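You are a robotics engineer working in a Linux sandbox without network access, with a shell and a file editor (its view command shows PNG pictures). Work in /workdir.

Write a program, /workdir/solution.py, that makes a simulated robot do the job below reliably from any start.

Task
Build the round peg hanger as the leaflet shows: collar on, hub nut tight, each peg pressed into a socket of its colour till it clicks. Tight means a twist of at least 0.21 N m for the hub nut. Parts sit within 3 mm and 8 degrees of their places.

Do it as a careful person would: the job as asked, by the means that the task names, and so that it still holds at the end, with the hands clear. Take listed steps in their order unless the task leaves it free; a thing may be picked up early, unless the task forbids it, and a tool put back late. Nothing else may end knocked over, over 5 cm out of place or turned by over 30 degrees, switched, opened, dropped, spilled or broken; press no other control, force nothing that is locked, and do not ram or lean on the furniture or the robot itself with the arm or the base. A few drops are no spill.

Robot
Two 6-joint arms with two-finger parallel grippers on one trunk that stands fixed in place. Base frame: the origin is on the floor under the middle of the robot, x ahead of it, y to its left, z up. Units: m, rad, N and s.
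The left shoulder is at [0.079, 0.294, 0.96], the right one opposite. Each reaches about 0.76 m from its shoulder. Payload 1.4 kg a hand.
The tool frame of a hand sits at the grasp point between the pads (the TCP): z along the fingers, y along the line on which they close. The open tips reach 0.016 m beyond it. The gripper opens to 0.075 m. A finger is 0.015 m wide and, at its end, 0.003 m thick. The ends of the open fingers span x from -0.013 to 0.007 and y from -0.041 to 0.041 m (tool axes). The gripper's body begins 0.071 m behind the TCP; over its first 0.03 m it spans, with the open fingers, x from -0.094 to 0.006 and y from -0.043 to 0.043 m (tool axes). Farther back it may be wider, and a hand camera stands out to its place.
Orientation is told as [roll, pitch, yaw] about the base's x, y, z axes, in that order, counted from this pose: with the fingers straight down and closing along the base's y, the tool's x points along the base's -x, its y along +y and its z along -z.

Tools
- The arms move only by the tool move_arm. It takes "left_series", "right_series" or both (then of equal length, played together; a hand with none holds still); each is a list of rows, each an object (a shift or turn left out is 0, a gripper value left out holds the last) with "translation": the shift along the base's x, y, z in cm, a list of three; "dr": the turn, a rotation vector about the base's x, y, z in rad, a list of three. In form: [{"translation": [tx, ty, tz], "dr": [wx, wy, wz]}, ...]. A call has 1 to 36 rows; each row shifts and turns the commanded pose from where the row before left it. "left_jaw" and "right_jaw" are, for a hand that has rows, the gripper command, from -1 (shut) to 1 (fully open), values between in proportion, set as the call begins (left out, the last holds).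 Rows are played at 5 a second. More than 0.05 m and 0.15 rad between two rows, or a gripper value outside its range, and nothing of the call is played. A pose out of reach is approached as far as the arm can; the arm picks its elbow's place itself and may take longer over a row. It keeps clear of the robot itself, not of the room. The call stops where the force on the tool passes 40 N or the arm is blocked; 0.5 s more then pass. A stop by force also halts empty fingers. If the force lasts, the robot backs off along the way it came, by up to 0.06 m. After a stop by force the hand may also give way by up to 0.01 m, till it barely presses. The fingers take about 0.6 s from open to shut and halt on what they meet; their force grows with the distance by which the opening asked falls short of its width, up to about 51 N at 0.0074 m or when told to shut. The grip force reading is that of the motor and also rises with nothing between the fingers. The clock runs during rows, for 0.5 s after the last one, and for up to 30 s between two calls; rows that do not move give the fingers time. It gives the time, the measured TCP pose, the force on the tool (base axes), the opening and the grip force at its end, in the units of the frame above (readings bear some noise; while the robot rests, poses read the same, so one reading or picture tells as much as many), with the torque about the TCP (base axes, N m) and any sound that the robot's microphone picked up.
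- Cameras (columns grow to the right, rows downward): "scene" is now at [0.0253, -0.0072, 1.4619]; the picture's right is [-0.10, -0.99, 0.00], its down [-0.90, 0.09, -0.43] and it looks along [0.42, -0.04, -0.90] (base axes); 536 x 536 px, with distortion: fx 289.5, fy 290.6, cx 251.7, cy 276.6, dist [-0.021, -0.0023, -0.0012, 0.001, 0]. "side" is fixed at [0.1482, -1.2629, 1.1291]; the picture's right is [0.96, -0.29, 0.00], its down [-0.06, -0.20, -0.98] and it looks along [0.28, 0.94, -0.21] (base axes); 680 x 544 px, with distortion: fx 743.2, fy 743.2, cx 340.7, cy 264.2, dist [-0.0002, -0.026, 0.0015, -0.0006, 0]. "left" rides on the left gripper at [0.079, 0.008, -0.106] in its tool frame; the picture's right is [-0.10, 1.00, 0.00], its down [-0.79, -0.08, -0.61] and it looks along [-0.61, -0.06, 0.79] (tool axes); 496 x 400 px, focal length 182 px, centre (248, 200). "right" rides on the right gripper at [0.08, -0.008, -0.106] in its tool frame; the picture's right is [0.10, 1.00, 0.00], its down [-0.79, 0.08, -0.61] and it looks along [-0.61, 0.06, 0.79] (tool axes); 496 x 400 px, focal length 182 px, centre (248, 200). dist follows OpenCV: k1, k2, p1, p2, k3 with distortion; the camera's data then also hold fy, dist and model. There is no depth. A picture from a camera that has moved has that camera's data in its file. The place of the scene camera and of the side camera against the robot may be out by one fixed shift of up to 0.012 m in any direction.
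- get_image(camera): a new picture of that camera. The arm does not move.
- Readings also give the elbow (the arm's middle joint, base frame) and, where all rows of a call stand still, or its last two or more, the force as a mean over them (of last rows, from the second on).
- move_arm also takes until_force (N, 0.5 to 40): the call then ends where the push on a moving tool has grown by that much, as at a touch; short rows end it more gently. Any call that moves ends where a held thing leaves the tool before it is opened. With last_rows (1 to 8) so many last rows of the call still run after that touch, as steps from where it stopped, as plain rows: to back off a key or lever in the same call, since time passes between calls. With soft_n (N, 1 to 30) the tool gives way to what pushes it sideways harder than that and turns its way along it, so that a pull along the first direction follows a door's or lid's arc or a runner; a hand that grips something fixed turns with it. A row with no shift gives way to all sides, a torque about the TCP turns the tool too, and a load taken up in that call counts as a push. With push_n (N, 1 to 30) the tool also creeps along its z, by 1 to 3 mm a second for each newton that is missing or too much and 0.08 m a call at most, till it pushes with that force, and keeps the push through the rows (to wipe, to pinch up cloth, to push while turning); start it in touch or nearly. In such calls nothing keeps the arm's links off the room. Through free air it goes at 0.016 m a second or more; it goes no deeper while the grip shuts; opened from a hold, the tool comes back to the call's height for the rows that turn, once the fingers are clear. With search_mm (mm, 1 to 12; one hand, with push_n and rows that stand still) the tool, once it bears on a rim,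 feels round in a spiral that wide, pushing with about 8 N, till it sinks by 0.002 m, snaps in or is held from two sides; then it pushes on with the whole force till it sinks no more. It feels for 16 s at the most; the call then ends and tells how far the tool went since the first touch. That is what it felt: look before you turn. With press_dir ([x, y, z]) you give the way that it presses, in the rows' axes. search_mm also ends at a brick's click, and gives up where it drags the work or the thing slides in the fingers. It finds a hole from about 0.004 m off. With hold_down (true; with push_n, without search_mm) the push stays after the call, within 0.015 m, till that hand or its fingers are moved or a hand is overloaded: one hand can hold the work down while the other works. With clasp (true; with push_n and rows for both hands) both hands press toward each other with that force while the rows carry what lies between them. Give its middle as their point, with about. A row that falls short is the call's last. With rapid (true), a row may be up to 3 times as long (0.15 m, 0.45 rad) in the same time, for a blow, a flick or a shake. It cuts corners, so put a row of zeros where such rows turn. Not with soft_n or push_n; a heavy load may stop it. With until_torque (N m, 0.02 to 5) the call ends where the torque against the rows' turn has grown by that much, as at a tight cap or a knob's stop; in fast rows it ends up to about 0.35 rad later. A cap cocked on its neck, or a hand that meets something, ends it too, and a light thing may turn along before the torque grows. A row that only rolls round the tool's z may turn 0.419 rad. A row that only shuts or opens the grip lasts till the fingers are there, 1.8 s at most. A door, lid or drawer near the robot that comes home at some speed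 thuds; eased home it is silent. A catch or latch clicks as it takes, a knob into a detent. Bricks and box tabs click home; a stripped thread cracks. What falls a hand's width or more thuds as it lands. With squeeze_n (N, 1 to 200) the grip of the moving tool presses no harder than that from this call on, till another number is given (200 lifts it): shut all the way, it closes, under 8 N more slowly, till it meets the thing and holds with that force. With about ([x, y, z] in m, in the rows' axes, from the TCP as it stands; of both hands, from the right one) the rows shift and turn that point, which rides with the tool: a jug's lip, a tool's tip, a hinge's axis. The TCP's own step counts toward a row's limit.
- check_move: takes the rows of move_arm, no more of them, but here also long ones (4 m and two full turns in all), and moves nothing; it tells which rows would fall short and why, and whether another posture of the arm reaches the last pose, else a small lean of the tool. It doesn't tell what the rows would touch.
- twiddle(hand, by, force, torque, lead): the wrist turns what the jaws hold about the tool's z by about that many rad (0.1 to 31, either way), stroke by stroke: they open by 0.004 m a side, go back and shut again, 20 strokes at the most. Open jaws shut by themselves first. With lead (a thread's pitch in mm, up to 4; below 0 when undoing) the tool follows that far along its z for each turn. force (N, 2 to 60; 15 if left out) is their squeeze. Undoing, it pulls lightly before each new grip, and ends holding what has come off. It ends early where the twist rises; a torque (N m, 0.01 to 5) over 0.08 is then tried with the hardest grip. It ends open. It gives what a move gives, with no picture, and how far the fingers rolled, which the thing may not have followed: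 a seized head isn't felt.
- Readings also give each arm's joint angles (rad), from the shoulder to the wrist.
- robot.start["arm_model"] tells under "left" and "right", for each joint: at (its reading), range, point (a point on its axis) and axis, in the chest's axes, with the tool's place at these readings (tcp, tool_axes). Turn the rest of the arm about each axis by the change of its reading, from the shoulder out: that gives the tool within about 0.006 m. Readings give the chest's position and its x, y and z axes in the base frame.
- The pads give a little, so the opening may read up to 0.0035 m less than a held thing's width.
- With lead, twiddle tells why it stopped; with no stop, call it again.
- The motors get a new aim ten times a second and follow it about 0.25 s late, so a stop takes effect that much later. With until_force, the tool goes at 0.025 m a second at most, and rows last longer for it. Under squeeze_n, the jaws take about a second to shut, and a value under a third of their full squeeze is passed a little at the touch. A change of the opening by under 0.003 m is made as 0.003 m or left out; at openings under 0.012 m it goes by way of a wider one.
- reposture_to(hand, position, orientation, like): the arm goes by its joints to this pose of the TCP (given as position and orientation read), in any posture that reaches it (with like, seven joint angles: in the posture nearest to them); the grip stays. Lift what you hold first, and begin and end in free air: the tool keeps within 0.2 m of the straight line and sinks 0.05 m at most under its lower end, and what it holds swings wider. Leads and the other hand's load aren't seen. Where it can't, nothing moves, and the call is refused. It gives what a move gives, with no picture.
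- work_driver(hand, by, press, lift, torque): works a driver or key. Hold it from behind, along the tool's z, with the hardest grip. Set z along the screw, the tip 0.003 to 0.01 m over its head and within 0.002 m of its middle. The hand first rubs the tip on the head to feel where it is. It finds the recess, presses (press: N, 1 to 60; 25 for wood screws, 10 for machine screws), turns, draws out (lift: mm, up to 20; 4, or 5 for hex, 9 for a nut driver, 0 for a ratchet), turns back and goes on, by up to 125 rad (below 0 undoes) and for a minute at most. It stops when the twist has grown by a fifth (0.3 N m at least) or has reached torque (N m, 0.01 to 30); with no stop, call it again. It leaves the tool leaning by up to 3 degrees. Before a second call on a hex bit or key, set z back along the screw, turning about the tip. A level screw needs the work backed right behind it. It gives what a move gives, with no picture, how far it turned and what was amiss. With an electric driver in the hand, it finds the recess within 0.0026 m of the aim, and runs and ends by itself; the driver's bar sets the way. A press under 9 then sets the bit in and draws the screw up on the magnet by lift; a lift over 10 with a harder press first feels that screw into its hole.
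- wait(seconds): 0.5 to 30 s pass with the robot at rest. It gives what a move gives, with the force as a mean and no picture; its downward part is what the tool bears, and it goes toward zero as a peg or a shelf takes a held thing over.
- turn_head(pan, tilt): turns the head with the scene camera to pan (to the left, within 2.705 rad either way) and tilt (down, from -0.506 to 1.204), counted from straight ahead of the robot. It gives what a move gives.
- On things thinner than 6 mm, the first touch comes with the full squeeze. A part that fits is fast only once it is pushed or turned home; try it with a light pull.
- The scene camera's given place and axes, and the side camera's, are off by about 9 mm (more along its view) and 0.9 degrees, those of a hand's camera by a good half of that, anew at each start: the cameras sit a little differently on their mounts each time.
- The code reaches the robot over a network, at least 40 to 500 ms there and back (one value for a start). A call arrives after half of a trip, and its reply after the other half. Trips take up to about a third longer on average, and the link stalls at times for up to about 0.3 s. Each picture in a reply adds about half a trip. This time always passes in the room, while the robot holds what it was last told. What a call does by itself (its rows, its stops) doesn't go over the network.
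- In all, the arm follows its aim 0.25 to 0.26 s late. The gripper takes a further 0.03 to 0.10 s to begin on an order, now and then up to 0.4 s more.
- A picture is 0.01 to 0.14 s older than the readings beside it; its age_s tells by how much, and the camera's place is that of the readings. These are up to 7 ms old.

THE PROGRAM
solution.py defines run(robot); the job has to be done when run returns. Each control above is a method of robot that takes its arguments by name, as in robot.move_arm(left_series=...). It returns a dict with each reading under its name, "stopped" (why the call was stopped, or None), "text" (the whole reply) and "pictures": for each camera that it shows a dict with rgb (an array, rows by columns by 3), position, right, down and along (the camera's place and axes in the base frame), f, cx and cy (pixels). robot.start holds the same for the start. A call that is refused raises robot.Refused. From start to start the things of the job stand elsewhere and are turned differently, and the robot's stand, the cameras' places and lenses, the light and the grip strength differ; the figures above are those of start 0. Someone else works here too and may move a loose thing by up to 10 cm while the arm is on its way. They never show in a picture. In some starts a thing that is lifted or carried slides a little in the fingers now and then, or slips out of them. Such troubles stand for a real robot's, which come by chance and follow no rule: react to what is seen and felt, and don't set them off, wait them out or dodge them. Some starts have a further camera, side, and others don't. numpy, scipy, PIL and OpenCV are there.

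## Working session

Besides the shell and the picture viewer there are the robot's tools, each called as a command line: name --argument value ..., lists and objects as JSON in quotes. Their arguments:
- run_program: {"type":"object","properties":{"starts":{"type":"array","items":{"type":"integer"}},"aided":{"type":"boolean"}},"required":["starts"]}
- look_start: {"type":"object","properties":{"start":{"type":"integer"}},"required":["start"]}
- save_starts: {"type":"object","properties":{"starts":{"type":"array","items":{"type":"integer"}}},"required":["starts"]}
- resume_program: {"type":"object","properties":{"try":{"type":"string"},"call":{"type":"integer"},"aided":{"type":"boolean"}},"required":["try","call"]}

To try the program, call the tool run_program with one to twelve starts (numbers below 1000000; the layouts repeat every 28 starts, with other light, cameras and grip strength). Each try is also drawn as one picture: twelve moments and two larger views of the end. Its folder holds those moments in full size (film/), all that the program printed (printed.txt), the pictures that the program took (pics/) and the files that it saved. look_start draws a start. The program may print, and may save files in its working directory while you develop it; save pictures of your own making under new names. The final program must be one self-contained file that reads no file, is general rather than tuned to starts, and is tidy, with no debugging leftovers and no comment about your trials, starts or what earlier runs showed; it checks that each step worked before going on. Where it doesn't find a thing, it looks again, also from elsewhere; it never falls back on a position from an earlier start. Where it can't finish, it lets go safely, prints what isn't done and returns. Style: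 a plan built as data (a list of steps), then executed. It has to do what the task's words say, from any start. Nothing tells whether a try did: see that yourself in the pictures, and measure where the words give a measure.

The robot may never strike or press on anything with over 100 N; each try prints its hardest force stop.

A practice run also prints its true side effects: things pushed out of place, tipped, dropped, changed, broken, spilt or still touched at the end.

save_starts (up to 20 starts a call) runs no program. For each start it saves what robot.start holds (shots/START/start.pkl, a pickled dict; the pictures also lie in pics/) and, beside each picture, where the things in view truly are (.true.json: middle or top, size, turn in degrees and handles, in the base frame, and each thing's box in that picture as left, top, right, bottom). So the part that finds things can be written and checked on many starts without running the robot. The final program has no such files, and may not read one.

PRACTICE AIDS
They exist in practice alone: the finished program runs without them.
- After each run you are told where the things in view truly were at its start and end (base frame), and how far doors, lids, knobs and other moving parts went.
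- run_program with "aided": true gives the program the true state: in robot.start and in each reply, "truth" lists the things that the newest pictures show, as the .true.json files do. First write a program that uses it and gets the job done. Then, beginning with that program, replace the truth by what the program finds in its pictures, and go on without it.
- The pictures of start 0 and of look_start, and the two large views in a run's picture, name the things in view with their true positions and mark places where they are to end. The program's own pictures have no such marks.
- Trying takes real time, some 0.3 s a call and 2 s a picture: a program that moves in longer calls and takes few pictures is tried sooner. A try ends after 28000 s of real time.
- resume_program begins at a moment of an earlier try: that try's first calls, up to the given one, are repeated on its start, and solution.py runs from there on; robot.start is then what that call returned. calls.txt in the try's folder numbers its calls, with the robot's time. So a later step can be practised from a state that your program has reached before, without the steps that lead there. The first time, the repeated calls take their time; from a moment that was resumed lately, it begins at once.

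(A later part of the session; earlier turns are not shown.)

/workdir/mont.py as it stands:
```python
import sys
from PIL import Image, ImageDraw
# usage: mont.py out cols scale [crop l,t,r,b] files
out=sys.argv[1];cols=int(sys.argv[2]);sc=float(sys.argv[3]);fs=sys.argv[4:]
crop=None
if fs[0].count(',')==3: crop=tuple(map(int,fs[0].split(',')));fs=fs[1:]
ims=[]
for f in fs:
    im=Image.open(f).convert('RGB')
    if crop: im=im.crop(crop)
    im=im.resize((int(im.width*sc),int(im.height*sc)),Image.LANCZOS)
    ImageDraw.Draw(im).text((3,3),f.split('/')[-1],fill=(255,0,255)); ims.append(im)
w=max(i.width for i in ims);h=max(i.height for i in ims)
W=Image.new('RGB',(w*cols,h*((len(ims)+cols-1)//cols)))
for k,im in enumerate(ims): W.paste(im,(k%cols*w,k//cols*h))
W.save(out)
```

```bash
cd /workdir && cat dev/model.py dev/arm.py dev/ex.py
```

```text
def disc(radius, z0, z1, x=0.0, y=0.0, sides=16):
    a = np.arange(sides) * 2 * np.pi / sides
    return np.array([[x + radius * np.cos(t), y + radius * np.sin(t), z] for z in (z0, z1) for t in a])


def box(x0, x1, y0, y1, z0, z1):
    return grid([x0, x1], [y0, y1], [z0, z1]).astype(float)


def shifted(p):
    return pose(np.eye(3), p)


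# The work frame lies on the mat under the hub; x points away from the robot.
TABLE_Z, RACK_Z, HUB_Z, SOCKET_Z, STUD_Z = -0.008, 0.012, 0.012, 0.0155, 0.0435
MAT_HALF = (0.149, 0.379)
SOCKETS = ([(('red', 'yellow', 'blue')[i % 3], rz(np.radians(30 * i)) @ [0.128, 0, 0] + [0, 0, SOCKET_Z]) for i in range(12)]
           + [('white', rz(np.radians(30 + 60 * i)) @ [0.068, 0, 0] + [0, 0, SOCKET_Z]) for i in range(6)])
RACK_ROWS = (-0.075, 0.005, 0.085)
RACK_HOLES = [np.array([x, s * y, RACK_Z]) for s in (1, -1) for x in RACK_ROWS for y in (0.222, 0.277, 0.332)]
STEM = 0.010


def bench_solids():
    x, y = MAT_HALF
    solids = [('wood', box(-x - 0.025, x + 0.03, -y - 0.05, y + 0.03, TABLE_Z, TABLE_Z)), ('mat', box(-x, x, -y, y, 0, 0))]
    solids += [('wood', box(row - 0.0118, row + 0.0118, s * 0.2003, s * 0.3537, 0, RACK_Z)) for s in (1, -1) for row in RACK_ROWS]
    return solids


def wheel_solids():
    a = np.linspace(0, 2 * np.pi, 37)
    solids = [('teal', np.array([[r * np.cos(t), r * np.sin(t), z] for t in a[i:i + 2] for r in (0.1246, 0.132) for z in (0, 0.0102)]))
               for i in range(36)]
    solids += [('teal', box(0, 0.128, -0.0031, 0.0031, 0, 0.010) @ rz(np.radians(30 + 60 * i)).T) for i in range(6)]
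    solids += [('teal', disc(0.0177, 0, HUB_Z, sides=24))]
    solids += [('teal', disc(0.0089, 0, 0.0145, *p[:2])) for _, p in SOCKETS]
    solids += [(colour, disc(0.0092, 0.0148, SOCKET_Z, *p[:2])) for colour, p in SOCKETS]
    solids += [('hole', disc(0.0032, SOCKET_Z, SOCKET_Z, *p[:2], sides=10)) for _, p in SOCKETS]
    return solids


def peg_solids(colour, stem=True):
    """A peg about the seat of its flange; its legs spread along y."""
    k = 1.25 if colour == 'white' else 1.0

    def slab(points):
        return np.array([[x * k, y * k, z * k] for x in (-0.0058, 0.0058) for y, z in points])
    solids = [disc(0.0028, -STEM, 0, sides=10)] if stem else []
    solids += [disc(0.0062, 0, 0.002, sides=12), disc(0.002, 0, 0.035 * k, sides=6)]
    solids += [slab([(s * 0.0066, 0.033), (s * 0.0098, 0.0045), (s * 0.008, 0.0045), (0, 0.036)]) for s in (1, -1)]
    solids += [slab([(s * y, z) for s in (1, -1) for y, z in ((0.0036, 0.060), (0.0066, 0.0445), (0.0066, 0.033))])]
    return [(colour, points) for points in solids]


BENCH, WHEEL = bench_solids(), wheel_solids()
STUD = [('teal', disc(0.004, HUB_Z, 0.026, sides=12)), ('steel', disc(0.004, 0.026, STUD_Z, sides=12))]
# Sections of a finger: z, front x, back x, thickness.
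FINGER = np.array([[15.5, 5.5, 3.5, 0.2], [12, 7, -3.7, 1.4], [2, 7, -12.8, 3.4], [-12, 7, -22.2, 5.6], [-26, 7, -30.1, 11.1],
                   [-40, 7, -41, 17.1], [-54, 7, -55, 22.8]]) / 1000
HAND_BODY = [('unknown', box(-0.094, 0.009, -0.08, 0.08, -0.1, -0.050))]


def finger_solids(width):
    solids = []
    for s in (1, -1):
        cuts = [np.array([[x, s * (width / 2 + y), z] for x, y in ((front, thick), (front, -0.001), (back, -0.001))])
                for z, front, back, thick in FINGER]
        solids += [('hand', np.vstack(cuts[i:i + 2])) for i in range(len(cuts) - 1)]
    return solids


def fit_mount(view, width, mount):
    """The tool's pose in the hand camera's frame, from the fingers' outline."""
    fingers = finger_solids(width)

    def scene(poses):
        return [(fingers, poses[0], [0]), (HAND_BODY, poses[0], [])], poses
    steps = np.arange(-0.0135, 0.014, 0.0015)
    start = mount @ shifted(coarse_shift(view, scene([mount])[0], [0], mount, grid(steps, steps, steps)))
    poses, support, _ = fit_poses(view, scene, [start], [[0.004] * 3 + [0.002] * 3], (3, 2.5, 2, 2), [mount], 2.0)
    return poses[0], support[0]


RING_HEIGHT = 0.016
COLLAR = [('black', disc(0.015, 0, RING_HEIGHT, sides=24)), ('hole', disc(0.0045, RING_HEIGHT, RING_HEIGHT, sides=12))]
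NUT = [('orange', disc(0.009, 0, 0.005)), ('orange', disc(0.014, 0.005, RING_HEIGHT, sides=24)),
       ('hole', disc(0.004, RING_HEIGHT, RING_HEIGHT, sides=12))]
VERBOSE = False
STIFFNESS = np.array([80.0, 80, 80, 10, 10, 10])
LAG = np.array([4.0, 11, 10, 5, 7, 7]) / 1000
BEND = np.zeros(6)
FULL_OPENING = 0.075


class Arm:
    """One arm: its command, its readings and what the camera has told about their error."""

    def __init__(self, robot, hand):
        self.robot, self.hand = robot, hand
        self.take(robot.start)
        self.aim = self.q.copy()
        self.bend = BEND.copy()
        self.sounds = []

    def take(self, reply):
        self.reply = reply
        self.q = ik(self.hand, read_pose(reply, self.hand))
        self.width = reply[self.hand + '_width']

    def tool(self):
        return fk(self.hand, self.q + self.bend)

    def motors(self, T):
        return ik(self.hand, T) - self.bend

    def play(self, aims, opening=None, **options):
        """Plays joint commands as rows; False if the call was cut short."""
        if opening is not None:
            options[self.hand + '_jaw'] = float(np.clip(2 * opening / FULL_OPENING - 1, -1, 1))
        steps, last = [], self.aim
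        for aim in aims:
            aim = np.clip(aim, LOW + 0.02, HIGH - 0.02)
            A, B = fk(self.hand, last), fk(self.hand, aim)
            n = int(max(np.linalg.norm(B[:3, 3] - A[:3, 3]) / 0.046, np.linalg.norm(rotvec(B[:3, :3] @ A[:3, :3].T)) / 0.14)) + 1
            steps += [last + (aim - last) * (i + 1) / n for i in range(n)]
            last = aim
        for i in range(0, len(steps), 36):
            poses = [fk(self.hand, a) for a in [self.aim] + steps[i:i + 36]]
            rows = [{'translation': list(100 * (B[:3, 3] - A[:3, 3])), 'dr': list(rotvec(B[:3, :3] @ A[:3, :3].T))}
                    for A, B in zip(poses, poses[1:])]
            self.take(self.robot.move_arm(**{self.hand + '_series': rows}, **options))
            self.aim = steps[i:i + 36][-1]
            extra = {k: v for k, v in self.reply.items() if k not in self.robot.start and 'mean force' not in k and 'allow a turn' not in k}
            if extra or self.reply['stopped']:
                print('   reply', self.reply['stopped'], extra)
            if self.reply['stopped']:
                self.aim = self.q.copy()
                return False
        return True

    def line(self, A, B, step=0.04):
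        """Motor angles along a straight move that starts and ends gently."""
        shift, turn = B[:3, 3] - A[:3, 3], rotvec(B[:3, :3] @ A[:3, :3].T)
        n = int(1.4 * max(np.linalg.norm(shift) / step, np.linalg.norm(turn) / 0.13)) + 1
        t = np.arange(1, n + 1) / n
        t = t - np.sin(2 * np.pi * t) / (2 * np.pi) * 0.4
        return [self.motors(pose(rotmat(turn * s) @ A[:3, :3], A[:3, 3] + shift * s)) for s in t]

    def led(self, path):
        """Commands for a path of motor angles, each joint led by what its friction holds back."""
        aims, last, lead = [], self.q, self.aim - self.q
        lead = np.clip(lead, -2 * LAG, 2 * LAG)
        for q in path:
            way = np.sign(q - last) * (np.abs(q - last) > 0.001)
            lead = np.where(way != 0, way * np.maximum(way * lead, LAG), lead)
            aims.append(q + lead)
            last = q
        return aims

    def travel(self, poses, step=0.04, **options):
        path = []
        for A, B in zip([self.tool()] + poses, poses):
            path += self.line(A, B, step)
        return self.play(self.led(path), **options)

    def settle(self, T, point=np.zeros(3), across=0.0006, up=0.002, tries=5):
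        """Brings a point of the tool to where the pose T puts it; the wrist makes up for what the big joints miss."""
        goal = apply(T, point)
        for _ in range(tries):
            miss = goal - apply(self.tool(), point)
            q = self.motors(T)
            rough = np.abs(q - self.q) > [0.008, 0.010, 0.010, 9, 9, 0.015]
            if abs(miss[2]) > up:
                rough[1] = True
            if VERBOSE: print('     settle', (miss * 1000).round(1), ((q - self.q) * 1000).round(0), ((self.aim - self.q) * 1000).round(0))
            if np.hypot(*miss[:2]) < across and not rough.any():
                return True
            q = np.where(rough, q, self.q)
            free = [1, 3, 4] if rough[1] else [3, 4]
            for _ in range(2):
                here = fk(self.hand, q + self.bend)
                J = jac(self.hand, q + self.bend)
                J = J[:3] + np.cross(J[3:].T, here[:3, :3] @ point).T
                q[free] += np.linalg.solve(J[:len(free), free], (goal - apply(here, point))[:len(free)])
            if not self.play(self.led([q])):
                return False
        return False

    def give(self, force, point, q=None):
        """The joints' deflection that makes a point of the tool exert this force."""
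        q = self.q if q is None else q
        J = jac(self.hand, q + self.bend)
        lever = fk(self.hand, q + self.bend)[:3, :3] @ point
        return J.T @ np.r_[force, np.cross(lever, force)] / STIFFNESS

    def wrench(self, point=np.zeros(3)):
        """Force and torque that the tool exerts at a point, friction included."""
        w = np.linalg.solve(jac(self.hand, self.q + self.bend).T, STIFFNESS * (self.aim - self.q))
        return np.r_[w[:3], w[3:] - np.cross(self.tool()[:3, :3] @ point, w[:3])]
import pickle
np.set_printoptions(precision=1,suppress=True,linewidth=200)
LOG=[]
COL=[dict(r='red',b='blue',w='white',y='yellow')[c] for c in 'rrrbrbwwwyyybbywww']
PS={c:peg_solids(c,False) for c in set(COL)}; PF={c:peg_solids(c) for c in set(COL)}; PF['nut']=NUT; PF['collar']=COLLAR
class World: pass
PLANAR=lambda a,b:[a,a,1e-6,1e-6,1e-6,b]
def look(w,arm,held=None,coarse=False,tag='',nut=None):
    pic=arm.robot.get_image(camera=arm.hand)['pictures'][arm.hand]; v=View(pic)
    arm.q=ik(arm.hand,v.told@arm.nominal); H=arm.mount
    def scene(ps):
        T=ps[0]; Tw=T@ps[1]; c=inv(T)[:3,3]; fr=[T,Tw]
        ups=[(STUD,Tw,[0,1])]+[(S,(Tw if not o[:2].any() else T)@shifted(o),[0,1] if not o[:2].any() else [0]) for S,o in w.extra]+[(PS[c_],T@shifted(p),[0]) for c_,p in w.pegs.values()]
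        if nut is not None: fr.append(Tw@ps[2]); ups.append((NUT,fr[2],[0,1,2]))
        th=[(BENCH,T,[0]),(WHEEL,Tw,[0,1])]+sorted(ups,key=lambda q:-round(np.linalg.norm((inv(T)@q[1])[:2,3]-c[:2]),4))
        if held: fr.append(H@ps[2]); th+=[(PF[held[0]],fr[2],[2])]
        return th+[(finger_solids(arm.width),H,[]),(HAND_BODY,H,[])],fr
    ps=[H@inv(arm.tool())@w.W,w.wheel]+([held[1]] if held else [])+([shifted([0,0,nut])] if nut is not None else [])
    sg=[[1]*6,PLANAR(0.001,0.01)]+([[0.003]*3+[0.04]*3] if held else [])+([[1e-6,1e-6,0.002,1e-6,1e-6,1e-6]] if nut is not None else [])
    if coarse: ps[0]=pose(coarse_turn(v,scene(ps)[0],0.12,[-0.05,0,0.05]),[0,0,0])@ps[0]
    else: v.balance(material_image(*render(v,scene(ps)[0]))==MAT['mat'])
    ps,sup,n=fit_poses(v,scene,ps,sg,(8,6,4,2.5,2,2),spacing=2.5)
    E=w.W@inv(ps[0])@H; before=arm.tool()
    arm.bend=ik(arm.hand,E)-arm.q; w.wheel=ps[1]
    print(' look',tag,(sup*100).round(),'moved',(E[:3,3]-before[:3,3])*1000,'wheel',untwist(w.wheel)[[0,1,5]]*1000, '' if nut is None else 'nut %.1f'%(ps[2][2,3]*1000))
    LOG.append((tag,arm.hand,pic,ps,H,held and held[0],arm.width,dict(w.pegs)))
    return ps[-1]
PAD=np.array([-0.003,0,0])

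def setup(robot):
    w=World(); tr=robot.start['truth']; w.extra=[]; w.wheel=np.eye(4)
    P=np.array([t['centre'] for t in tr if t['name']=='hanger peg']); cx=P[:,0].min()+0.075; cy=(P[:,1].min()+P[:,1].max())/2
    w.W=shifted([cx,cy,0.748]); print(cx,cy); w.pegs={i:(COL[i],RACK_HOLES[i]) for i in range(18)}
    arms={h:Arm(robot,h) for h in SIDE}
    for h,a in arms.items():
        v=View(robot.start['pictures'][h]); a.nominal=inv(v.told)@read_pose(robot.start,h)
        a.mount,s=fit_mount(v,a.width,a.nominal); print('mount',h,s)
    w.true={t['name']:np.array(t['centre']) for t in tr}
    return w,arms
def grip_at(p,yaw,tilt,point):
    G=tool([0,0,0],yaw,tilt); G[:3,3]=p-G[:3,:3]@point; return G
TIP=np.array([0.002,0,0.009])
def ring(w,a,name,tilt,seat):
    p=w.true['hub '+name]-[0,0,0.008]; base=np.array([0.06,0.3*SIDE[a.hand]])
    G=grip_at(p+[0,0,0.011],0,tilt,TIP); w.extra.append((PF[name],p-w.W[:3,3]))
    a.travel([shifted([0,0,0.12])@G,shifted([0,0,0.04])@G],opening=0.04); look(w,a,coarse=True,tag='hover')
    a.travel([shifted([0,0,0.003])@G],step=0.02); look(w,a,tag='at'); a.settle(G,TIP,0.001,0.0012)
    a.play([a.aim]*3,opening=0); print('width',a.width); w.extra.pop()
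    held=[name,inv(a.tool())@shifted(p)]; T=a.tool()
    d=w.W[:2,3]-base; yaw=np.arctan2(d[1],d[0])
    place=lambda z,y=0: pose(rz(yaw+y),(w.W@w.wheel)[:3,3]+[0,0,z])@inv(held[1])
    a.travel([shifted([0,0,0.10])@T,place(0.10),place(STUD_Z+0.012)])
    held[1]=look(w,a,held,coarse=True,tag='over'); tip=held[1][:3,3]
    a.travel([place(STUD_Z+0.004)],step=0.01); a.settle(place(STUD_Z+0.004),tip)
    held[1]=look(w,a,held,tag='close'); tip=held[1][:3,3]; a.settle(place(STUD_Z+0.004),tip)
    last=STUD_Z+0.004
    for z in np.arange(STUD_Z-0.004,seat-0.012,-0.010):
        a.play(a.led([a.motors(place(z))]) if last>STUD_Z else [a.aim+a.motors(place(z))-a.motors(place(last))]); last=z
        print('down %.4f'%z,(apply(a.tool(),tip)-w.W[:3,3])*1000,a.wrench(tip)[:3])
        if a.wrench(tip)[2]<-6: break
    look(w,a,held,tag='down')
    return held,yaw
```

```bash
cd /workdir && cat dev/e5.py dev/e8.py dev/e9b.py; ls runs; cat dev/centres.json
```

```text
import pickle
np.set_printoptions(precision=1,suppress=True,linewidth=200)
LOG=[]
COL=[dict(r='red',b='blue',w='white',y='yellow')[c] for c in 'rrrbrbwwwyyybbywww']
PS={c:peg_solids(c,False) for c in set(COL)}; PF={c:peg_solids(c) for c in set(COL)}
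class World: pass
def look(w,arm,held=None,coarse=False,tag=''):
    pic=arm.robot.get_image(camera=arm.hand)['pictures'][arm.hand]; v=View(pic)
    arm.q=ik(arm.hand,v.told@arm.nominal); H=arm.mount
    def scene(T,G=None):
        c=inv(T)[:3,3]; ups=[(STUD,np.zeros(3))]+[(PS[c_],p) for c_,p in w.pegs.values()]
        th=[(FIXTURE,T)]+[(S,T@shifted(o)) for S,o in sorted(ups,key=lambda q:-np.linalg.norm(q[1][:2]-c[:2]))]
        n=len(th)
        if held: th+=[(PF[held[0]],H@held[1] if G is None else G)]
        th+=[(finger_solids(arm.width),H),(HAND_BODY,H)]
        return th,(range(n) if G is None else [n])
    T=H@inv(arm.tool())@w.W
    if coarse: T=pose(coarse_turn(v,scene(T)[0],0.12,[-0.05,0,0.05]),[0,0,0])@T
    else: v.balance(material_image(*render(v,scene(T)[0]))==MAT['mat'])
    T2,sup,info,n=fit_pose(v,scene,T,[1]*6,(8,6,4,2.5,2,2))
    E=w.W@inv(T2)@H; before=arm.tool()
    arm.bend=ik(arm.hand,E)-arm.q
    print(' look',tag,round(sup,2),'moved',(E[:3,3]-before[:3,3])*1000,'bend',arm.bend*1000)
    G=None
    if held:
        G,s,_,n=fit_pose(v,lambda G:scene(T2,G),H@held[1],[0.003]*3+[0.06]*3,(6,4,2.5,2,2),spacing=2.0)
        G=inv(H)@G; print('   held',round(s,2),n,untwist(inv(held[1])@G)*1000)
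    LOG.append((tag,arm.hand,pic,T2,H,held,G,arm.width,dict(w.pegs)))
    return G
PAD=np.array([-0.003,0,0])
def run(robot):
    w=World(); tr=robot.start['truth']
    P=np.array([t['centre'] for t in tr if t['name']=='hanger peg']); cx=P[:,0].min()+0.075; cy=(P[:,1].min()+P[:,1].max())/2
    w.W=shifted([cx,cy,0.748]); print(cx,cy); w.pegs={i:(COL[i],RACK_HOLES[i]) for i in range(18)}
    arms={h:Arm(robot,h) for h in SIDE}
    for h,a in arms.items():
        v=View(robot.start['pictures'][h]); a.nominal=inv(v.told)@read_pose(robot.start,h)
        a.mount,s=fit_mount(v,a.width,a.nominal); print('mount',h,s)
    arms['left'].travel([tool([0.25,0.36,0.95])])
    a=arms['right']
    try:
      for n,(i,k,height,off) in enumerate(((9,10,0.045,0),(12,11,0.05,0.0015),(10,7,0.038,0.003))):
        colour,hole=w.pegs[i]; tilt=np.radians(20)
        G=tool([0,0,0],0,tilt); G[:3,3]=apply(w.W,hole)+[0,0,height]-G[:3,:3]@PAD
        up=shifted([0,0,0.05])
        a.travel([shifted([0,0,0.09])@G,up@G],opening=0.036); look(w,a,coarse=True,tag='hover')
        a.travel([G],step=0.02); a.settle(G,PAD,0.001); look(w,a,tag='at')
        a.settle(G,PAD,0.001)
        a.play([a.aim]*3,opening=0); print('width',a.width,a.reply['right_grip_force'])
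        del w.pegs[i]; held=[colour,inv(a.tool())@w.W@shifted(hole)]
        g=look(w,a,held,tag='gripped'); held[1]=inv(a.tool())@w.W@shifted(hole)
        T=a.tool()
        for z in (0.008,0.02):
            a.travel([shifted([0,0,z])@T],step=0.01); print('lift',z,(a.tool()[:3,3]-T[:3,3])*1000,a.wrench()[:3])
        S=w.W@shifted(SOCKETS[k][1]+[0,off,0])
        place=lambda z: shifted([0,0,z])@S@inv(held[1])
        a.travel([shifted([0,0,0.10])@T,place(0.10),place(0.025)])
        held[1]=look(w,a,held,coarse=True,tag='over')
        tip=apply(held[1],[0,0,-STEM])
        a.travel([place(0.015)],step=0.01); a.settle(place(0.015),tip)
        held[1]=look(w,a,held,tag='close'); tip=apply(held[1],[0,0,-STEM]); a.settle(place(0.015),tip)
        for z in (0.010,0.006,0.002,-0.002):
            a.play(a.led([a.motors(place(z))]) if z>0.008 else [a.aim+a.motors(place(z))-a.motors(place(z+0.004))])
            print('down',z,(apply(a.tool(),tip)-S[:3,3])*1000,a.wrench(tip)[:3])
        look(w,a,held,tag='down')
        for F in (5,10,15,20,25):
            a.play([a.q+a.give(np.array([0,0,-F]),tip)]); print('press',F,(apply(a.tool(),tip)-S[:3,3])*1000,a.reply['right_wrist_force'])
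        look(w,a,held,tag='pressed')
        a.play([a.q+a.give(np.array([0,0,-10]),tip),a.q]); a.play([a.aim]*3,opening=0.036)
        w.pegs[i]=(colour,SOCKETS[k][1])
        a.travel([shifted([0,0,0.06])@a.tool()]); look(w,a,tag='after')
    finally:
        pickle.dump(LOG,open('log.pkl','wb'))
import time
def run(robot):
    w,arms=setup(robot); t0=time.time()
    try:
        arms['right'].travel([tool([0.27,-0.47,0.97])])
        a=arms['left']; held,_=ring(w,a,'collar',np.radians(22),HUB_Z)
        a.play([a.aim]*3,opening=0.045); a.travel([shifted([0,0,0.10])@a.tool(),tool([0.25,0.42,0.97])]); w.extra.append((COLLAR,np.array([0,0,HUB_Z])))
        a=arms['right']; held,yaw=ring(w,a,'nut',np.radians(15),HUB_Z+0.016)
        S=1.35; z=0.035; tip=held[1][:3,3]
        at=lambda y: pose(rz(yaw+y),(w.W@w.wheel)[:3,3]+[0,0,z])@inv(held[1])
        def tz():
            J=jac('right',a.q+a.bend); t=STIFFNESS*(a.aim-a.q); return t[4]*J[5,4]+t[5]*J[5,5]
        def turn(y0,y1,F,step,wait,**k):
            ys=np.linspace(y0,y1,int(abs(y1-y0)/step)+2)[1:]; path=[a.motors(at(y)) for y in ys]
            return a.play([a.aim]*wait+[q+a.give(np.array([0,0,-F]),tip,q) for q in a.led(path)],**k)
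        def angle():
            R=(a.tool()@held[1])[:3,:3]; return np.arctan2(R[1,0],R[0,0])-yaw
        y=0
        for n in range(20):
            ok=turn(y,-S,5,0.135,3 if n else 0,opening=0,until_torque=0.15)
            print('stroke',n,(apply(a.tool(),tip)-w.W[:3,3])*1000,'angle %.2f tz %.2f'%(angle(),tz()),a.reply['right_ft_torque'][2],a.width,a.reply['t'],round(time.time()-t0))
            y=angle()
            a.play([a.q]*2,opening=0.042)
            turn(y,S if ok else 0.5,0,0.135,0); y=S
            z=look(w,a,tag='back',nut=z)[2,3]
            if not ok and z<0.0295: break
            a.settle(at(S),tip,0.0015,0.0015,2)
        a.settle(at(0.5),tip,0.001,0.001,3); a.play([a.aim]*4,opening=0); y=0.5
        for F,count in ((3,8),(15,30)):
          for i in range(count):
            y-=0.03; q=a.motors(at(y)); a.play([q+a.give(np.array([0,0,-F]),tip,q)])
            print('F',F,'cmd %.2f angle %.3f tz %.2f'%(y,angle(),tz()),a.reply['right_ft_torque'][2],a.reply['right_wrist_force'])
            if i%8==7: look(w,a,held,tag='tight')
            if 'heard' in a.reply: break
        a.play([a.q]*2); a.play([a.q]*2,opening=0.042); a.travel([shifted([0,0,0.10])@a.tool()])
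    finally:
        pickle.dump(LOG,open('log.pkl','wb'))
def run(robot):
    w=World(); w.extra=[(COLLAR,np.array([0,0,HUB_Z]))]; w.wheel=np.eye(4); w.W=shifted([0.39,-0.1,0.748]); w.pegs={i:(COL[i],RACK_HOLES[i]) for i in range(18)}
    r0=robot.start
    a=Arm(robot,'right'); pic=robot.get_image(camera='right')['pictures']['right']; v=View(pic)
    a.nominal=inv(v.told)@read_pose(r0,'right'); a.mount=MOUNT; z=0.0278; yaw=np.arctan2(0.2,0.33)
    look(w,a,coarse=True,nut=z)
    G=grip_at([0,0,0.011],0,np.radians(15),np.array([-0.001,0,0.007])); held=['nut',inv(G)]; tip=held[1][:3,3]
    at=lambda y: pose(rz(yaw+y),(w.W@w.wheel)[:3,3]+[0,0,z])@G
    def tz():
        J=jac('right',a.q+a.bend); t=STIFFNESS*(a.aim-a.q); return t[4]*J[5,4]+t[5]*J[5,5]
    def angle():
        R=(a.tool()@held[1])[:3,:3]; return np.arctan2(R[1,0],R[0,0])-yaw
    def truth():
        r=robot.get_image(camera='right'); t={x['name']:x for x in r['truth']}; return t['hub nut']['yaw'],r.get('heard','')
    T=fk('right',a.q); r=robot.reposture_to(hand='right',position=list(T[:3,3]),orientation=list(Rot.from_matrix(T[:3,:3]@DOWN).as_euler('xyz')))
    a.aim=a.q.copy(); a.take(r); print('repost',(a.q-a.aim)*1000,r['t']-r0['t'])
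    a.travel([at(0.3)],opening=0.042); look(w,a,nut=z); a.settle(at(0.3),tip,0.001,0.001,3); a.play([a.aim]*4,opening=0); y=0.3
    def step(d,F,bend=0):
        nonlocal y
        y+=d; q=a.motors(at(y)); J=jac('right',q+a.bend)
        a.play([q+a.give(np.array([0,0,-F]),tip,q)+J[3:].T@(rz(yaw)@[bend,0,0])/STIFFNESS])
        print('F%d b%.1f hand %.1f tz %.2f'%(F,bend,np.degrees(angle()),tz()),a.reply['right_ft_torque'],a.reply['right_wrist_force'],*truth())
    for F,bend,up,down in ((10,0,5,9),(22,0,10,10),(10,0.6,10,10),(10,0,18,0)):
        for i in range(up): step(-0.05,F,bend)
        for i in range(down): step(0.05,F,bend)
    a.play([a.q]*2); a.play([a.q]*2,opening=0.042); look(w,a,nut=z)
    print('end')
003_start21
004_start3
005_start14
006_start42
007_start35
008_start3
009_start1
010_start11
011_start16
011_start18
012_start18
013_start18
{"0": [0.545, -0.09999999999999999, 0.0], "1": [0.395, -0.09999999999999999, 0.0], "2": [0.495, 0.0, 0.0], "3": [0.395, 0.0, 0.0], "4": [0.545, 0.0, 0.0], "5": [0.395, -0.15, 0.0], "6": [0.495, 0.0, 0.0], "7": [0.395, 0.0, 0.0], "8": [0.395, -0.05000000000000002, 0.0], "9": [0.495, 0.0, 0.0], "10": [0.395, 0.0, 0.0], "11": [0.495, 0.0, 0.0], "12": [0.445, -0.09999999999999999, 0.0], "13": [0.445, -0.15, 0.0], "14": [0.34500000000000003, -0.05000000000000002, 0.0], "15": [0.495, -0.09999999999999999, 0.0], "16": [0.395, -0.09999999999999999, 0.0], "17": [0.495, -0.09999999999999999, 0.0], "18": [0.395, -0.09999999999999999, 0.0], "19": [0.445, 0.0, 0.0], "20": [0.495, 0.05000000000000002, 0.0], "21": [0.34500000000000003, -0.15, 0.0], "22": [0.395, -0.05000000000000002, 0.0], "23": [0.545, -0.09999999999999999, 0.0], "24": [0.495, 0.0, 0.0], "25": [0.395, -0.15, 0.0], "26": [0.495, -0.05000000000000002, 0.0], "27": [0.395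, -0.09999999999999999, 0.0]}
```

View /workdir/start0/pics/000_scene.png

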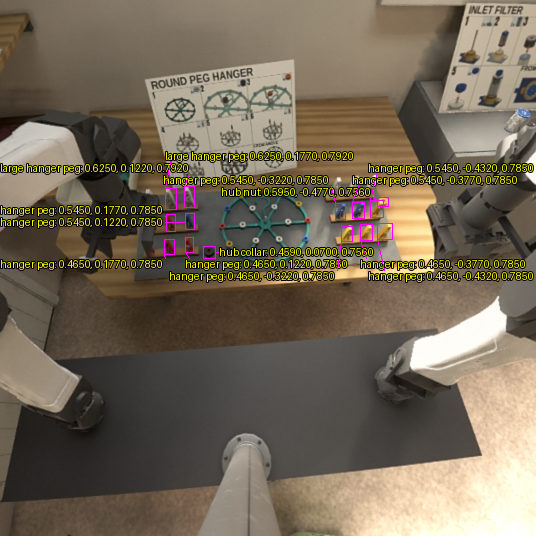

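View /workdir/start0/pics/000_side.png

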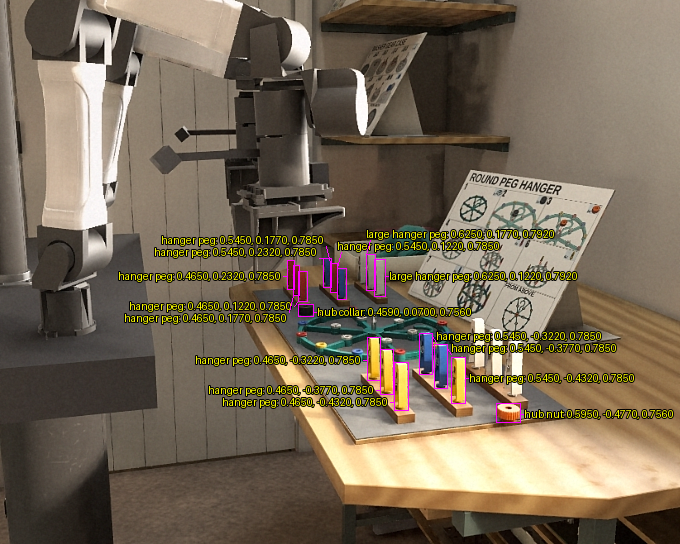

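```bash
cd /workdir && ls shots/3 shots/3/pics && python3 - <<'E'
import json,glob,pickle
C=json.load(open('dev/centres.json'))
for s in range(28):
    T={}
    for f in glob.glob(f'shots/{s}/pics/*.true.json'):
        d=json.load(open(f))
        for t in (d if isinstance(d,list) else d.get('things',d)):
            if 'hub' in t['name']: T[t['name']]=t
    if s==3: print(T)
    cx,cy=C[str(s)][0]-.005,C[str(s)][1]
    st=pickle.load(open(f'shots/{s}/start.pkl','rb'))
    print(s,'(%.2f %.2f)'%(cx,cy),*['%s rel %.3f %.3f z%.4f size %s'%(k[4:],t['centre'][0]-cx,t['centre'][1]-cy,t['centre'][2],t.get('size')) for k,t in sorted(T.items())], 'side' in st['pictures'], st['head pan, tilt'])
E
```

```text
shots/3:
pics
start.pkl

shots/3/pics:
000_left.json
000_left.png
000_left.true.json
000_right.json
000_right.png
000_right.true.json
000_scene.json
000_scene.png
000_scene.true.json
000_side.json
000_side.png
000_side.true.json
0 (0.54 -0.10) collar rel -0.081 0.170 z0.7560 size [0.03, 0.03, 0.016] nut rel 0.055 -0.377 z0.7560 size [0.028, 0.028, 0.016] True [-0.101, 1.129]
1 (0.39 -0.10) collar rel -0.077 0.173 z0.7560 size [0.03, 0.03, 0.016] nut rel 0.093 -0.167 z0.7560 size [0.028, 0.028, 0.016] True [-0.288, 0.934]
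2 (0.49 0.00) collar rel -0.120 0.222 z0.7560 size [0.03, 0.03, 0.016] nut rel -0.023 -0.164 z0.7560 size [0.028, 0.028, 0.016] True [-0.094, 1.066]
{'hub collar': {'name': 'hub collar', 'centre': [0.537, 0.184, 0.756], 'size': [0.03, 0.03, 0.016], 'yaw': -132.0, 'tilt': 0, 'foot_top_z': [0.748, 0.764], 'box': [222, 216, 234, 229]}, 'hub nut': {'name': 'hub nut', 'centre': [0.422, -0.387, 0.752], 'size': [0.028, 0.028, 0.016], 'yaw': -33.0, 'tilt': 48, 'foot_top_z': [0.732, 0.772]}}
3 (0.39 0.00) collar rel 0.147 0.184 z0.7560 size [0.03, 0.03, 0.016] nut rel 0.032 -0.387 z0.7520 size [0.028, 0.028, 0.016] True [-0.016, 1.079]
4 (0.54 0.00) collar rel -0.112 0.168 z0.7560 size [0.03, 0.03, 0.016] nut rel -0.120 -0.286 z0.7560 size [0.028, 0.028, 0.016] True [-0.065, 1.087]
5 (0.39 -0.15) collar rel -0.119 0.222 z0.7560 size [0.03, 0.03, 0.016] nut rel 0.010 -0.426 z0.7480 size [0.028, 0.028, 0.016] True [-0.253, 1.14]
6 (0.49 0.00) collar rel -0.112 0.168 z0.7560 size [0.03, 0.03, 0.016] nut rel -0.125 -0.213 z0.7560 size [0.028, 0.028, 0.016] True [-0.058, 0.915]
7 (0.39 0.00) collar rel -0.112 0.168 z0.7560 size [0.03, 0.03, 0.016] nut rel 0.136 -0.396 z0.7540 size [0.028, 0.028, 0.016] True [0.007, 1.011]
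8 (0.39 -0.05) collar rel -0.112 0.168 z0.7560 size [0.03, 0.03, 0.016] nut rel -0.138 -0.366 z0.7560 size [0.028, 0.028, 0.016] True [-0.19, 1.016]
9 (0.49 0.00) collar rel 0.084 0.171 z0.7560 size [0.03, 0.03, 0.016] nut rel -0.170 -0.296 z0.7540 size [0.028, 0.028, 0.016] True [-0.038, 0.927]
10 (0.39 0.00) collar rel -0.118 0.216 z0.7560 size [0.03, 0.03, 0.016] nut rel -0.137 -0.367 z0.7560 size [0.028, 0.028, 0.016] True [-0.079, 1.176]
11 (0.49 0.00) collar rel 0.013 0.168 z0.7560 size [0.03, 0.03, 0.016] nut rel -0.129 -0.205 z0.7560 size [0.028, 0.028, 0.016] True [0.026, 1.038]
12 (0.44 -0.10) collar rel -0.123 0.198 z0.7560 size [0.03, 0.03, 0.016] nut rel -0.068 -0.179 z0.7560 size [0.028, 0.028, 0.016] True [-0.257, 1.038]
13 (0.44 -0.15) collar rel -0.129 0.198 z0.7560 size [0.03, 0.03, 0.016] nut rel -0.136 -0.356 z0.7560 size [0.028, 0.028, 0.016] True [-0.305, 0.965]
14 (0.34 -0.05) collar rel -0.125 0.175 z0.7560 size [0.03, 0.03, 0.016] nut rel -0.052 -0.389 z0.7520 size [0.028, 0.028, 0.016] True [-0.136, 1.201]
15 (0.49 -0.10) collar rel -0.112 0.179 z0.7560 size [0.03, 0.03, 0.016] nut rel -0.136 -0.307 z0.7560 size [0.028, 0.028, 0.016] True [-0.271, 1.098]
16 (0.39 -0.10) collar rel -0.037 0.182 z0.7560 size [0.03, 0.03, 0.016] nut rel -0.069 -0.170 z0.7560 size [0.028, 0.028, 0.016] True [-0.279, 1.119]
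17 (0.49 -0.10) collar rel 0.142 0.192 z0.7560 size [0.03, 0.03, 0.016] nut rel -0.146 -0.291 z0.7560 size [0.028, 0.028, 0.016] True [-0.15, 1.018]
18 (0.39 -0.10) collar rel 0.012 0.171 z0.7560 size [0.03, 0.03, 0.016] nut rel -0.044 -0.178 z0.7560 size [0.028, 0.028, 0.016] True [-0.253, 0.899]
19 (0.44 0.00) collar rel -0.054 0.177 z0.7560 size [0.03, 0.03, 0.016] nut rel -0.063 -0.172 z0.7560 size [0.028, 0.028, 0.016] True [0.113, 1.189]
20 (0.49 0.05) collar rel -0.112 0.168 z0.7560 size [0.03, 0.03, 0.016] nut rel 0.000 -0.391 z0.7510 size [0.028, 0.028, 0.016] True [0.007, 0.941]
21 (0.34 -0.15) collar rel -0.112 0.168 z0.7560 size [0.03, 0.03, 0.016] nut rel -0.159 -0.203 z0.7520 size [0.028, 0.028, 0.016] True [-0.457, 1.091]
22 (0.39 -0.05) collar rel -0.112 0.168 z0.7560 size [0.03, 0.03, 0.016] nut rel -0.134 -0.228 z0.7560 size [0.028, 0.028, 0.016] True [-0.108, 1.009]
23 (0.54 -0.10) collar rel 0.004 0.179 z0.7560 size [0.03, 0.03, 0.016] nut rel -0.078 -0.372 z0.7560 size [0.028, 0.028, 0.016] True [-0.15, 0.89]
24 (0.49 0.00) collar rel 0.147 0.206 z0.7560 size [0.03, 0.03, 0.016] nut rel -0.126 -0.376 z0.7560 size [0.028, 0.028, 0.016] True [-0.03, 0.979]
25 (0.39 -0.15) collar rel -0.112 0.168 z0.7560 size [0.03, 0.03, 0.016] nut rel -0.161 -0.177 z0.7510 size [0.028, 0.028, 0.016] True [-0.281, 1.127]
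26 (0.49 -0.05) collar rel -0.112 0.168 z0.7560 size [0.03, 0.03, 0.016] nut rel 0.073 -0.173 z0.7560 size [0.028, 0.028, 0.016] True [-0.12, 0.932]
27 (0.39 -0.10) collar rel -0.112 0.168 z0.7560 size [0.03, 0.03, 0.016] nut rel -0.125 -0.317 z0.7560 size [0.028, 0.028, 0.016] True [-0.209, 1.201]
```

```bash
cd /workdir && cat dev/t1.py dev/fithand.py | head -120; python3 - <<'E'
import pickle
st=pickle.load(open('shots/3/start.pkl','rb'))
print(st.keys())
for k,p in st['pictures'].items(): print(k,{a:(b if a!='rgb' else b.shape) for a,b in p.items()})
E
```

```text
import pickle,glob,time,sys
from PIL import Image
np.set_printoptions(precision=4,suppress=True,linewidth=200)
def draw(view,things,wanted,sc=2):
    im=cv2.resize(view.rgb,None,fx=sc,fy=sc,interpolation=cv2.INTER_CUBIC).clip(0,255).astype(np.uint8)
    P,n,a,b=edge_samples(view,things,wanted,2.0)
    for u,v in (view.pixels(P)+0.5)*sc-0.5: im[int(round(v)),int(round(u))]=(255,0,255)
    return im
def scene_of(p,H=None,w=0.075):
    S,pegs=model(p)
    def scene(T):
        c=inv(T)[:3,3]
        th=[(S,T)]+[(L,T) for o,L in sorted(pegs,key=lambda q:-np.linalg.norm(q[0][:2]-c[:2]))]
        n=len(th)
        if H is not None: th.append((hand_solids(w),H))
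        return th,range(n)
    return scene
def data():
    D=[]
    L=pickle.load(open('runs/006_start42/log.pkl','rb'))
    for e in L:
        if e[0]=='pic' and e[2] in('left','right') and e[1]!='grip': D.append((e[3],e[4],e[2],[0.345,-0.05,0]))
    return D
if __name__=='__main__':
    ims=[]
    for pic,r,h,c in data():
        t0=time.time();v=View(pic); H=inv(v.told)@read_pose(r,h); T=inv(v.told)@pose(np.eye(3),c)
        sc=scene_of(PAR,H,r[h+'_width'])
        T1=pose(coarse_turn(v,sc(T)[0],0.12,[-0.05,0,0.05]),[0,0,0])@T
        T2,sup,info,n=fit_pose(v,sc,T1,[1,1,1,1,1,1],(8,6,4,2.5,2))
        E=pose(np.eye(3),c)@inv(T2)@H; T0=read_pose(r,h)
        print(round(sup,2),n,(E[:3,3]-T0[:3,3])*1000,np.degrees(rotvec(E[:3,:3]@T0[:3,:3].T)),round(time.time()-t0,2))
        th,wn=sc(T2); ims.append(draw(v,th,range(len(th)))[:580])
    Image.fromarray(np.vstack([np.hstack([ims[a],ims[b]]) for a,b in ((0,3),(5,7))])).save('v/a.png')
import json
ZS=[0.0155,0.012,0.002,-0.012,-0.026,-0.040,-0.054]
FP={}
for i,(o,bk) in enumerate(zip([1.0,2,3.5,6,11,17,23],[3.5,-4,-12,-20,-28,-41,-55])):
    FP[f'o{i}']=o/1000;FP[f'b{i}']=bk/1000
FP.update(f0=0.0055,f1=0.007,splay=0.0,gap=0.0)
def hs(p,w):
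    out=[]
    for s in (1,-1):
        sec=[np.array([[x,s*(w/2+y),z] for x,y in ((p.get(f'f{i}',0.007),p[f'o{i}']),(p.get(f'f{i}',0.007),p['gap']+p['splay']*(0.016-z)/0.05),(p[f'b{i}'],p['gap']+p['splay']*(0.016-z)/0.05))]) for i,z in enumerate(ZS)]
        out+=[('hand',np.vstack(sec[i:i+2])) for i in range(len(ZS)-1)]
    return out
COVER=[('unknown',box(-0.094,0.008,-0.075,0.075,-0.1,-0.050))]
src=open('dev/vis.py').read(); s=src[src.index('def edge_samples'):src.index('def profiles')]
s=s.replace('def edge_samples','def edge_samples2').replace("P, uv, n, index = P[keep], uv[keep], n[keep], index[e][keep]","P, uv, n, index, e = P[keep], uv[keep], n[keep], index[e][keep], e[keep]").replace("material[index][keep], material[outer][keep]","material[index][keep], material[outer][keep], A[e][keep], B[e][keep]")
exec(s)
from scipy.spatial import cKDTree
G=[]  # groups sharing one camera mount
for i in range(28):
    d=pickle.load(open(f'shots/{i}/start.pkl','rb'))
    for h in SIDE:
        v=View(d['pictures'][h]); G.append([h,inv(v.told)@read_pose(d,h),[(v,d[h+'_width'])]])
L=pickle.load(open('runs/006_start42/log.pkl','rb'))
e=[e for e in L if e[0]=='pic' and e[2]=='left']; v=View(e[0][3])
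G.append(['left',inv(v.told)@read_pose(e[0][4],'left'),[(View(x[3]),x[4]['left_width']) for x in e[:4]+e[-2:]*3]])
for h in SIDE:
    A=np.array([untwist(inv(g[1])) for g in G if g[0]==h]); print(h,A.mean(0).round(5),A.std(0).round(5))
for g in G: g.append(g[1].copy())
p=dict(FP); names=[k for k in p if k not in('f0','b0','f1')]
sig=np.array([.0035]*3+[.006]*3)
for it,reach in enumerate((4,4,3,3,3,3,2,2,3,2,2,2,2,2)):
    if it in (0,4,8):
        for g in G:
            v,w=g[2][0]; r=np.arange(-12,12.1,1.5)/1000; g[3]=g[1]@twist(np.r_[coarse_shift(v,[(hs(p,w),g[1]),(COVER,g[1])],[0],g[1],grid(r,r,r)),0,0,0])
    N=len(names); Hs=np.eye(N)/0.002**2; bs=np.array([(FP[k]-p[k]) for k in names])/0.002**2; sup=[]
    for g in G:
        h,H0,views,H=g[:4]
        Hcc=np.zeros((6,6));Hcp=np.zeros((6,N));bc=np.zeros(6);Hpp=np.zeros((N,N));bp=np.zeros(N)
        for v,w in views:
            fl=lambda q:np.vstack([x[1] for x in hs(q,w)]); X0=fl(p); dX=np.array([(fl({**p,k:p[k]+1e-5})-X0)/1e-5 for k in names]); tree=cKDTree(X0)
            P,n,a,b,A,B=edge_samples2(v,[(hs(p,w),H),(COVER,H)],[0],2.0)
            off,clear=find_edges(v,v.pixels(P),n,a,b,reach); J=edge_jacobian(v,P,n,H); Ti=inv(H)
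            ia=tree.query(apply(Ti,A))[1]; ib=tree.query(apply(Ti,B))[1]
            t=(np.linalg.norm(P-A,axis=1)/np.linalg.norm(B-A,axis=1))[None,:,None]
            Jp=np.einsum('knc,nc->nk',dX[:,ia]*(1-t)+dX[:,ib]*t,J[:,:3]); wt=clear/(1+(off/(0.5*reach))**2)**2
            Hcc+=J.T@(J*wt[:,None]);Hcp+=J.T@(Jp*wt[:,None]);bc+=J.T@(wt*off);Hpp+=Jp.T@(Jp*wt[:,None]);bp+=Jp.T@(wt*off); sup.append(np.mean(np.abs(off)<0.7))
        # prior in camera frame
        c=inv(H)[:3,3]; M=np.eye(6); M[:3,3:]=-np.array([[0,-c[2],c[1]],[c[2],0,-c[0]],[-c[1],c[0],0]]); K=M.T@np.diag(1/sig**2)@M*4
        Hcc+=K; bc-=K@untwist(inv(H0)@H); Hi=np.linalg.inv(Hcc)
        Hs+=Hpp-Hcp.T@Hi@Hcp; bs+=bp-Hcp.T@Hi@bc; g[4:]=[Hi,bc,Hcp]
    dx=np.linalg.solve(Hs,bs)
    for k,d in zip(names,dx): p[k]+=d
    for g in G: g[3]=g[3]@twist(g[4]@(g[5]-g[6]@dx))
print(np.round(sup,2)); print({k:round(float(v)*1000,1) for k,v in p.items()})
for h in SIDE:
    A=np.array([np.r_[inv(g[3])[:3,3]-inv(g[1])[:3,3],untwist(inv(g[1])@g[3])[3:]] for g in G if g[0]==h])*1000; print(h,A.mean(0),A.std(0))
ims=[]
for g,k in ((G[0],0),(G[7],0),(G[20],0),(G[-1],-1)):
    v,w=g[2][k]; ims.append(draw(v,[(hs(p,w),g[3]),(COVER,g[3])],[0],3)[480:880,330:1230])
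Image.fromarray(np.vstack([np.hstack(ims[:2]),np.hstack(ims[2:])])).save('v/a.png')
dict_keys(['stopped', 'text', 't', 'left_position', 'left_orientation', 'left_wrist_force', 'left_ft_torque', 'left_width', 'left_grip_force', 'left_joint angles', 'left_elbow', 'right_position', 'right_orientation', 'right_wrist_force', 'right_ft_torque', 'right_width', 'right_grip_force', 'right_joint angles', 'right_elbow', 'chest position', 'chest axes', 'head pan, tilt', 'pictures', 'arm_model'])
scene {'position': array([ 3.0200e-02, -1.2000e-03,  1.4656e+00]), 'right': array([-0.0147, -0.9999,  0.    ]), 'down': array([-0.8812,  0.013 , -0.4725]), 'along': array([ 0.4725, -0.007 , -0.8813]), 'f': 304.3, 'cx': 251.7, 'cy': 276.6, 'fy': 305.5, 'dist': array([-0.021 , -0.0023, -0.0012,  0.001 ,  0.    ]), 'model': 'radial', 'age_s': 0.034, 'rgb': (536, 536, 3)}
right {'position': array([ 0.2261, -0.3961,  1.0707]), 'right': array([-0.0941,  0.9955, -0.0098]), 'down': array([0.7918, 0.0808, 0.6053]), 'along': array([ 0.6034,  0.0492, -0.7959]), 'f': 181.9, 'cx': 248.0, 'cy': 200.0, 'age_s': 0.037, 'rgb': (400, 496, 3)}
left {'position': array([0.2168, 0.2676, 1.0977]), 'right': array([9.660e-02, 9.954e-01, 1.000e-04]), 'down': array([ 0.7851, -0.0762,  0.6146]), 'along': array([ 0.6118, -0.0593, -0.7888]), 'f': 181.9, 'cx': 248.0, 'cy': 200.0, 'age_s': 0.043, 'rgb': (400, 496, 3)}
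side {'position': array([0.007 , 0.7178, 1.2622]), 'right': array([-0.8698, -0.4935,  0.    ]), 'down': array([-0.2259,  0.3982, -0.8891]), 'along': array([ 0.4387, -0.7733, -0.4578]), 'f': 712.7, 'cx': 340.7, 'cy': 264.2, 'fy': 712.7, 'dist': array([-0.0002, -0.026 ,  0.0015, -0.0006,  0.    ]), 'model': 'radial', 'age_s': 0.031, 'rgb': (544, 680, 3)}
```

```bash
cd /workdir
python3 mont.py v/a.png 4 0.7 shots/{4,14,21,24,7,9,20,5}/pics/000_side.png 2>&1 | tail -3; ls runs/*/ | head -60
```

```text
runs/003_start21/:
pics

runs/004_start3/:
calls.txt
film
film.png
log.pkl
pics
printed.txt
solution.py

runs/005_start14/:
calls.txt
film
film.png
log.pkl
pics
printed.txt
solution.py

runs/006_start42/:
calls.txt
film
film.png
log.pkl
pics
printed.txt
solution.py

runs/007_start35/:
calls.txt
film
film.png
log.pkl
log.pkl.an
pics
printed.txt
solution.py

runs/008_start3/:
calls.txt
film
film.png
log.pkl
pics
printed.txt
solution.py

runs/009_start1/:
calls.txt
check.txt
film
film.png
log.pkl
pics
printed.txt
solution.py

runs/010_start11/:
```

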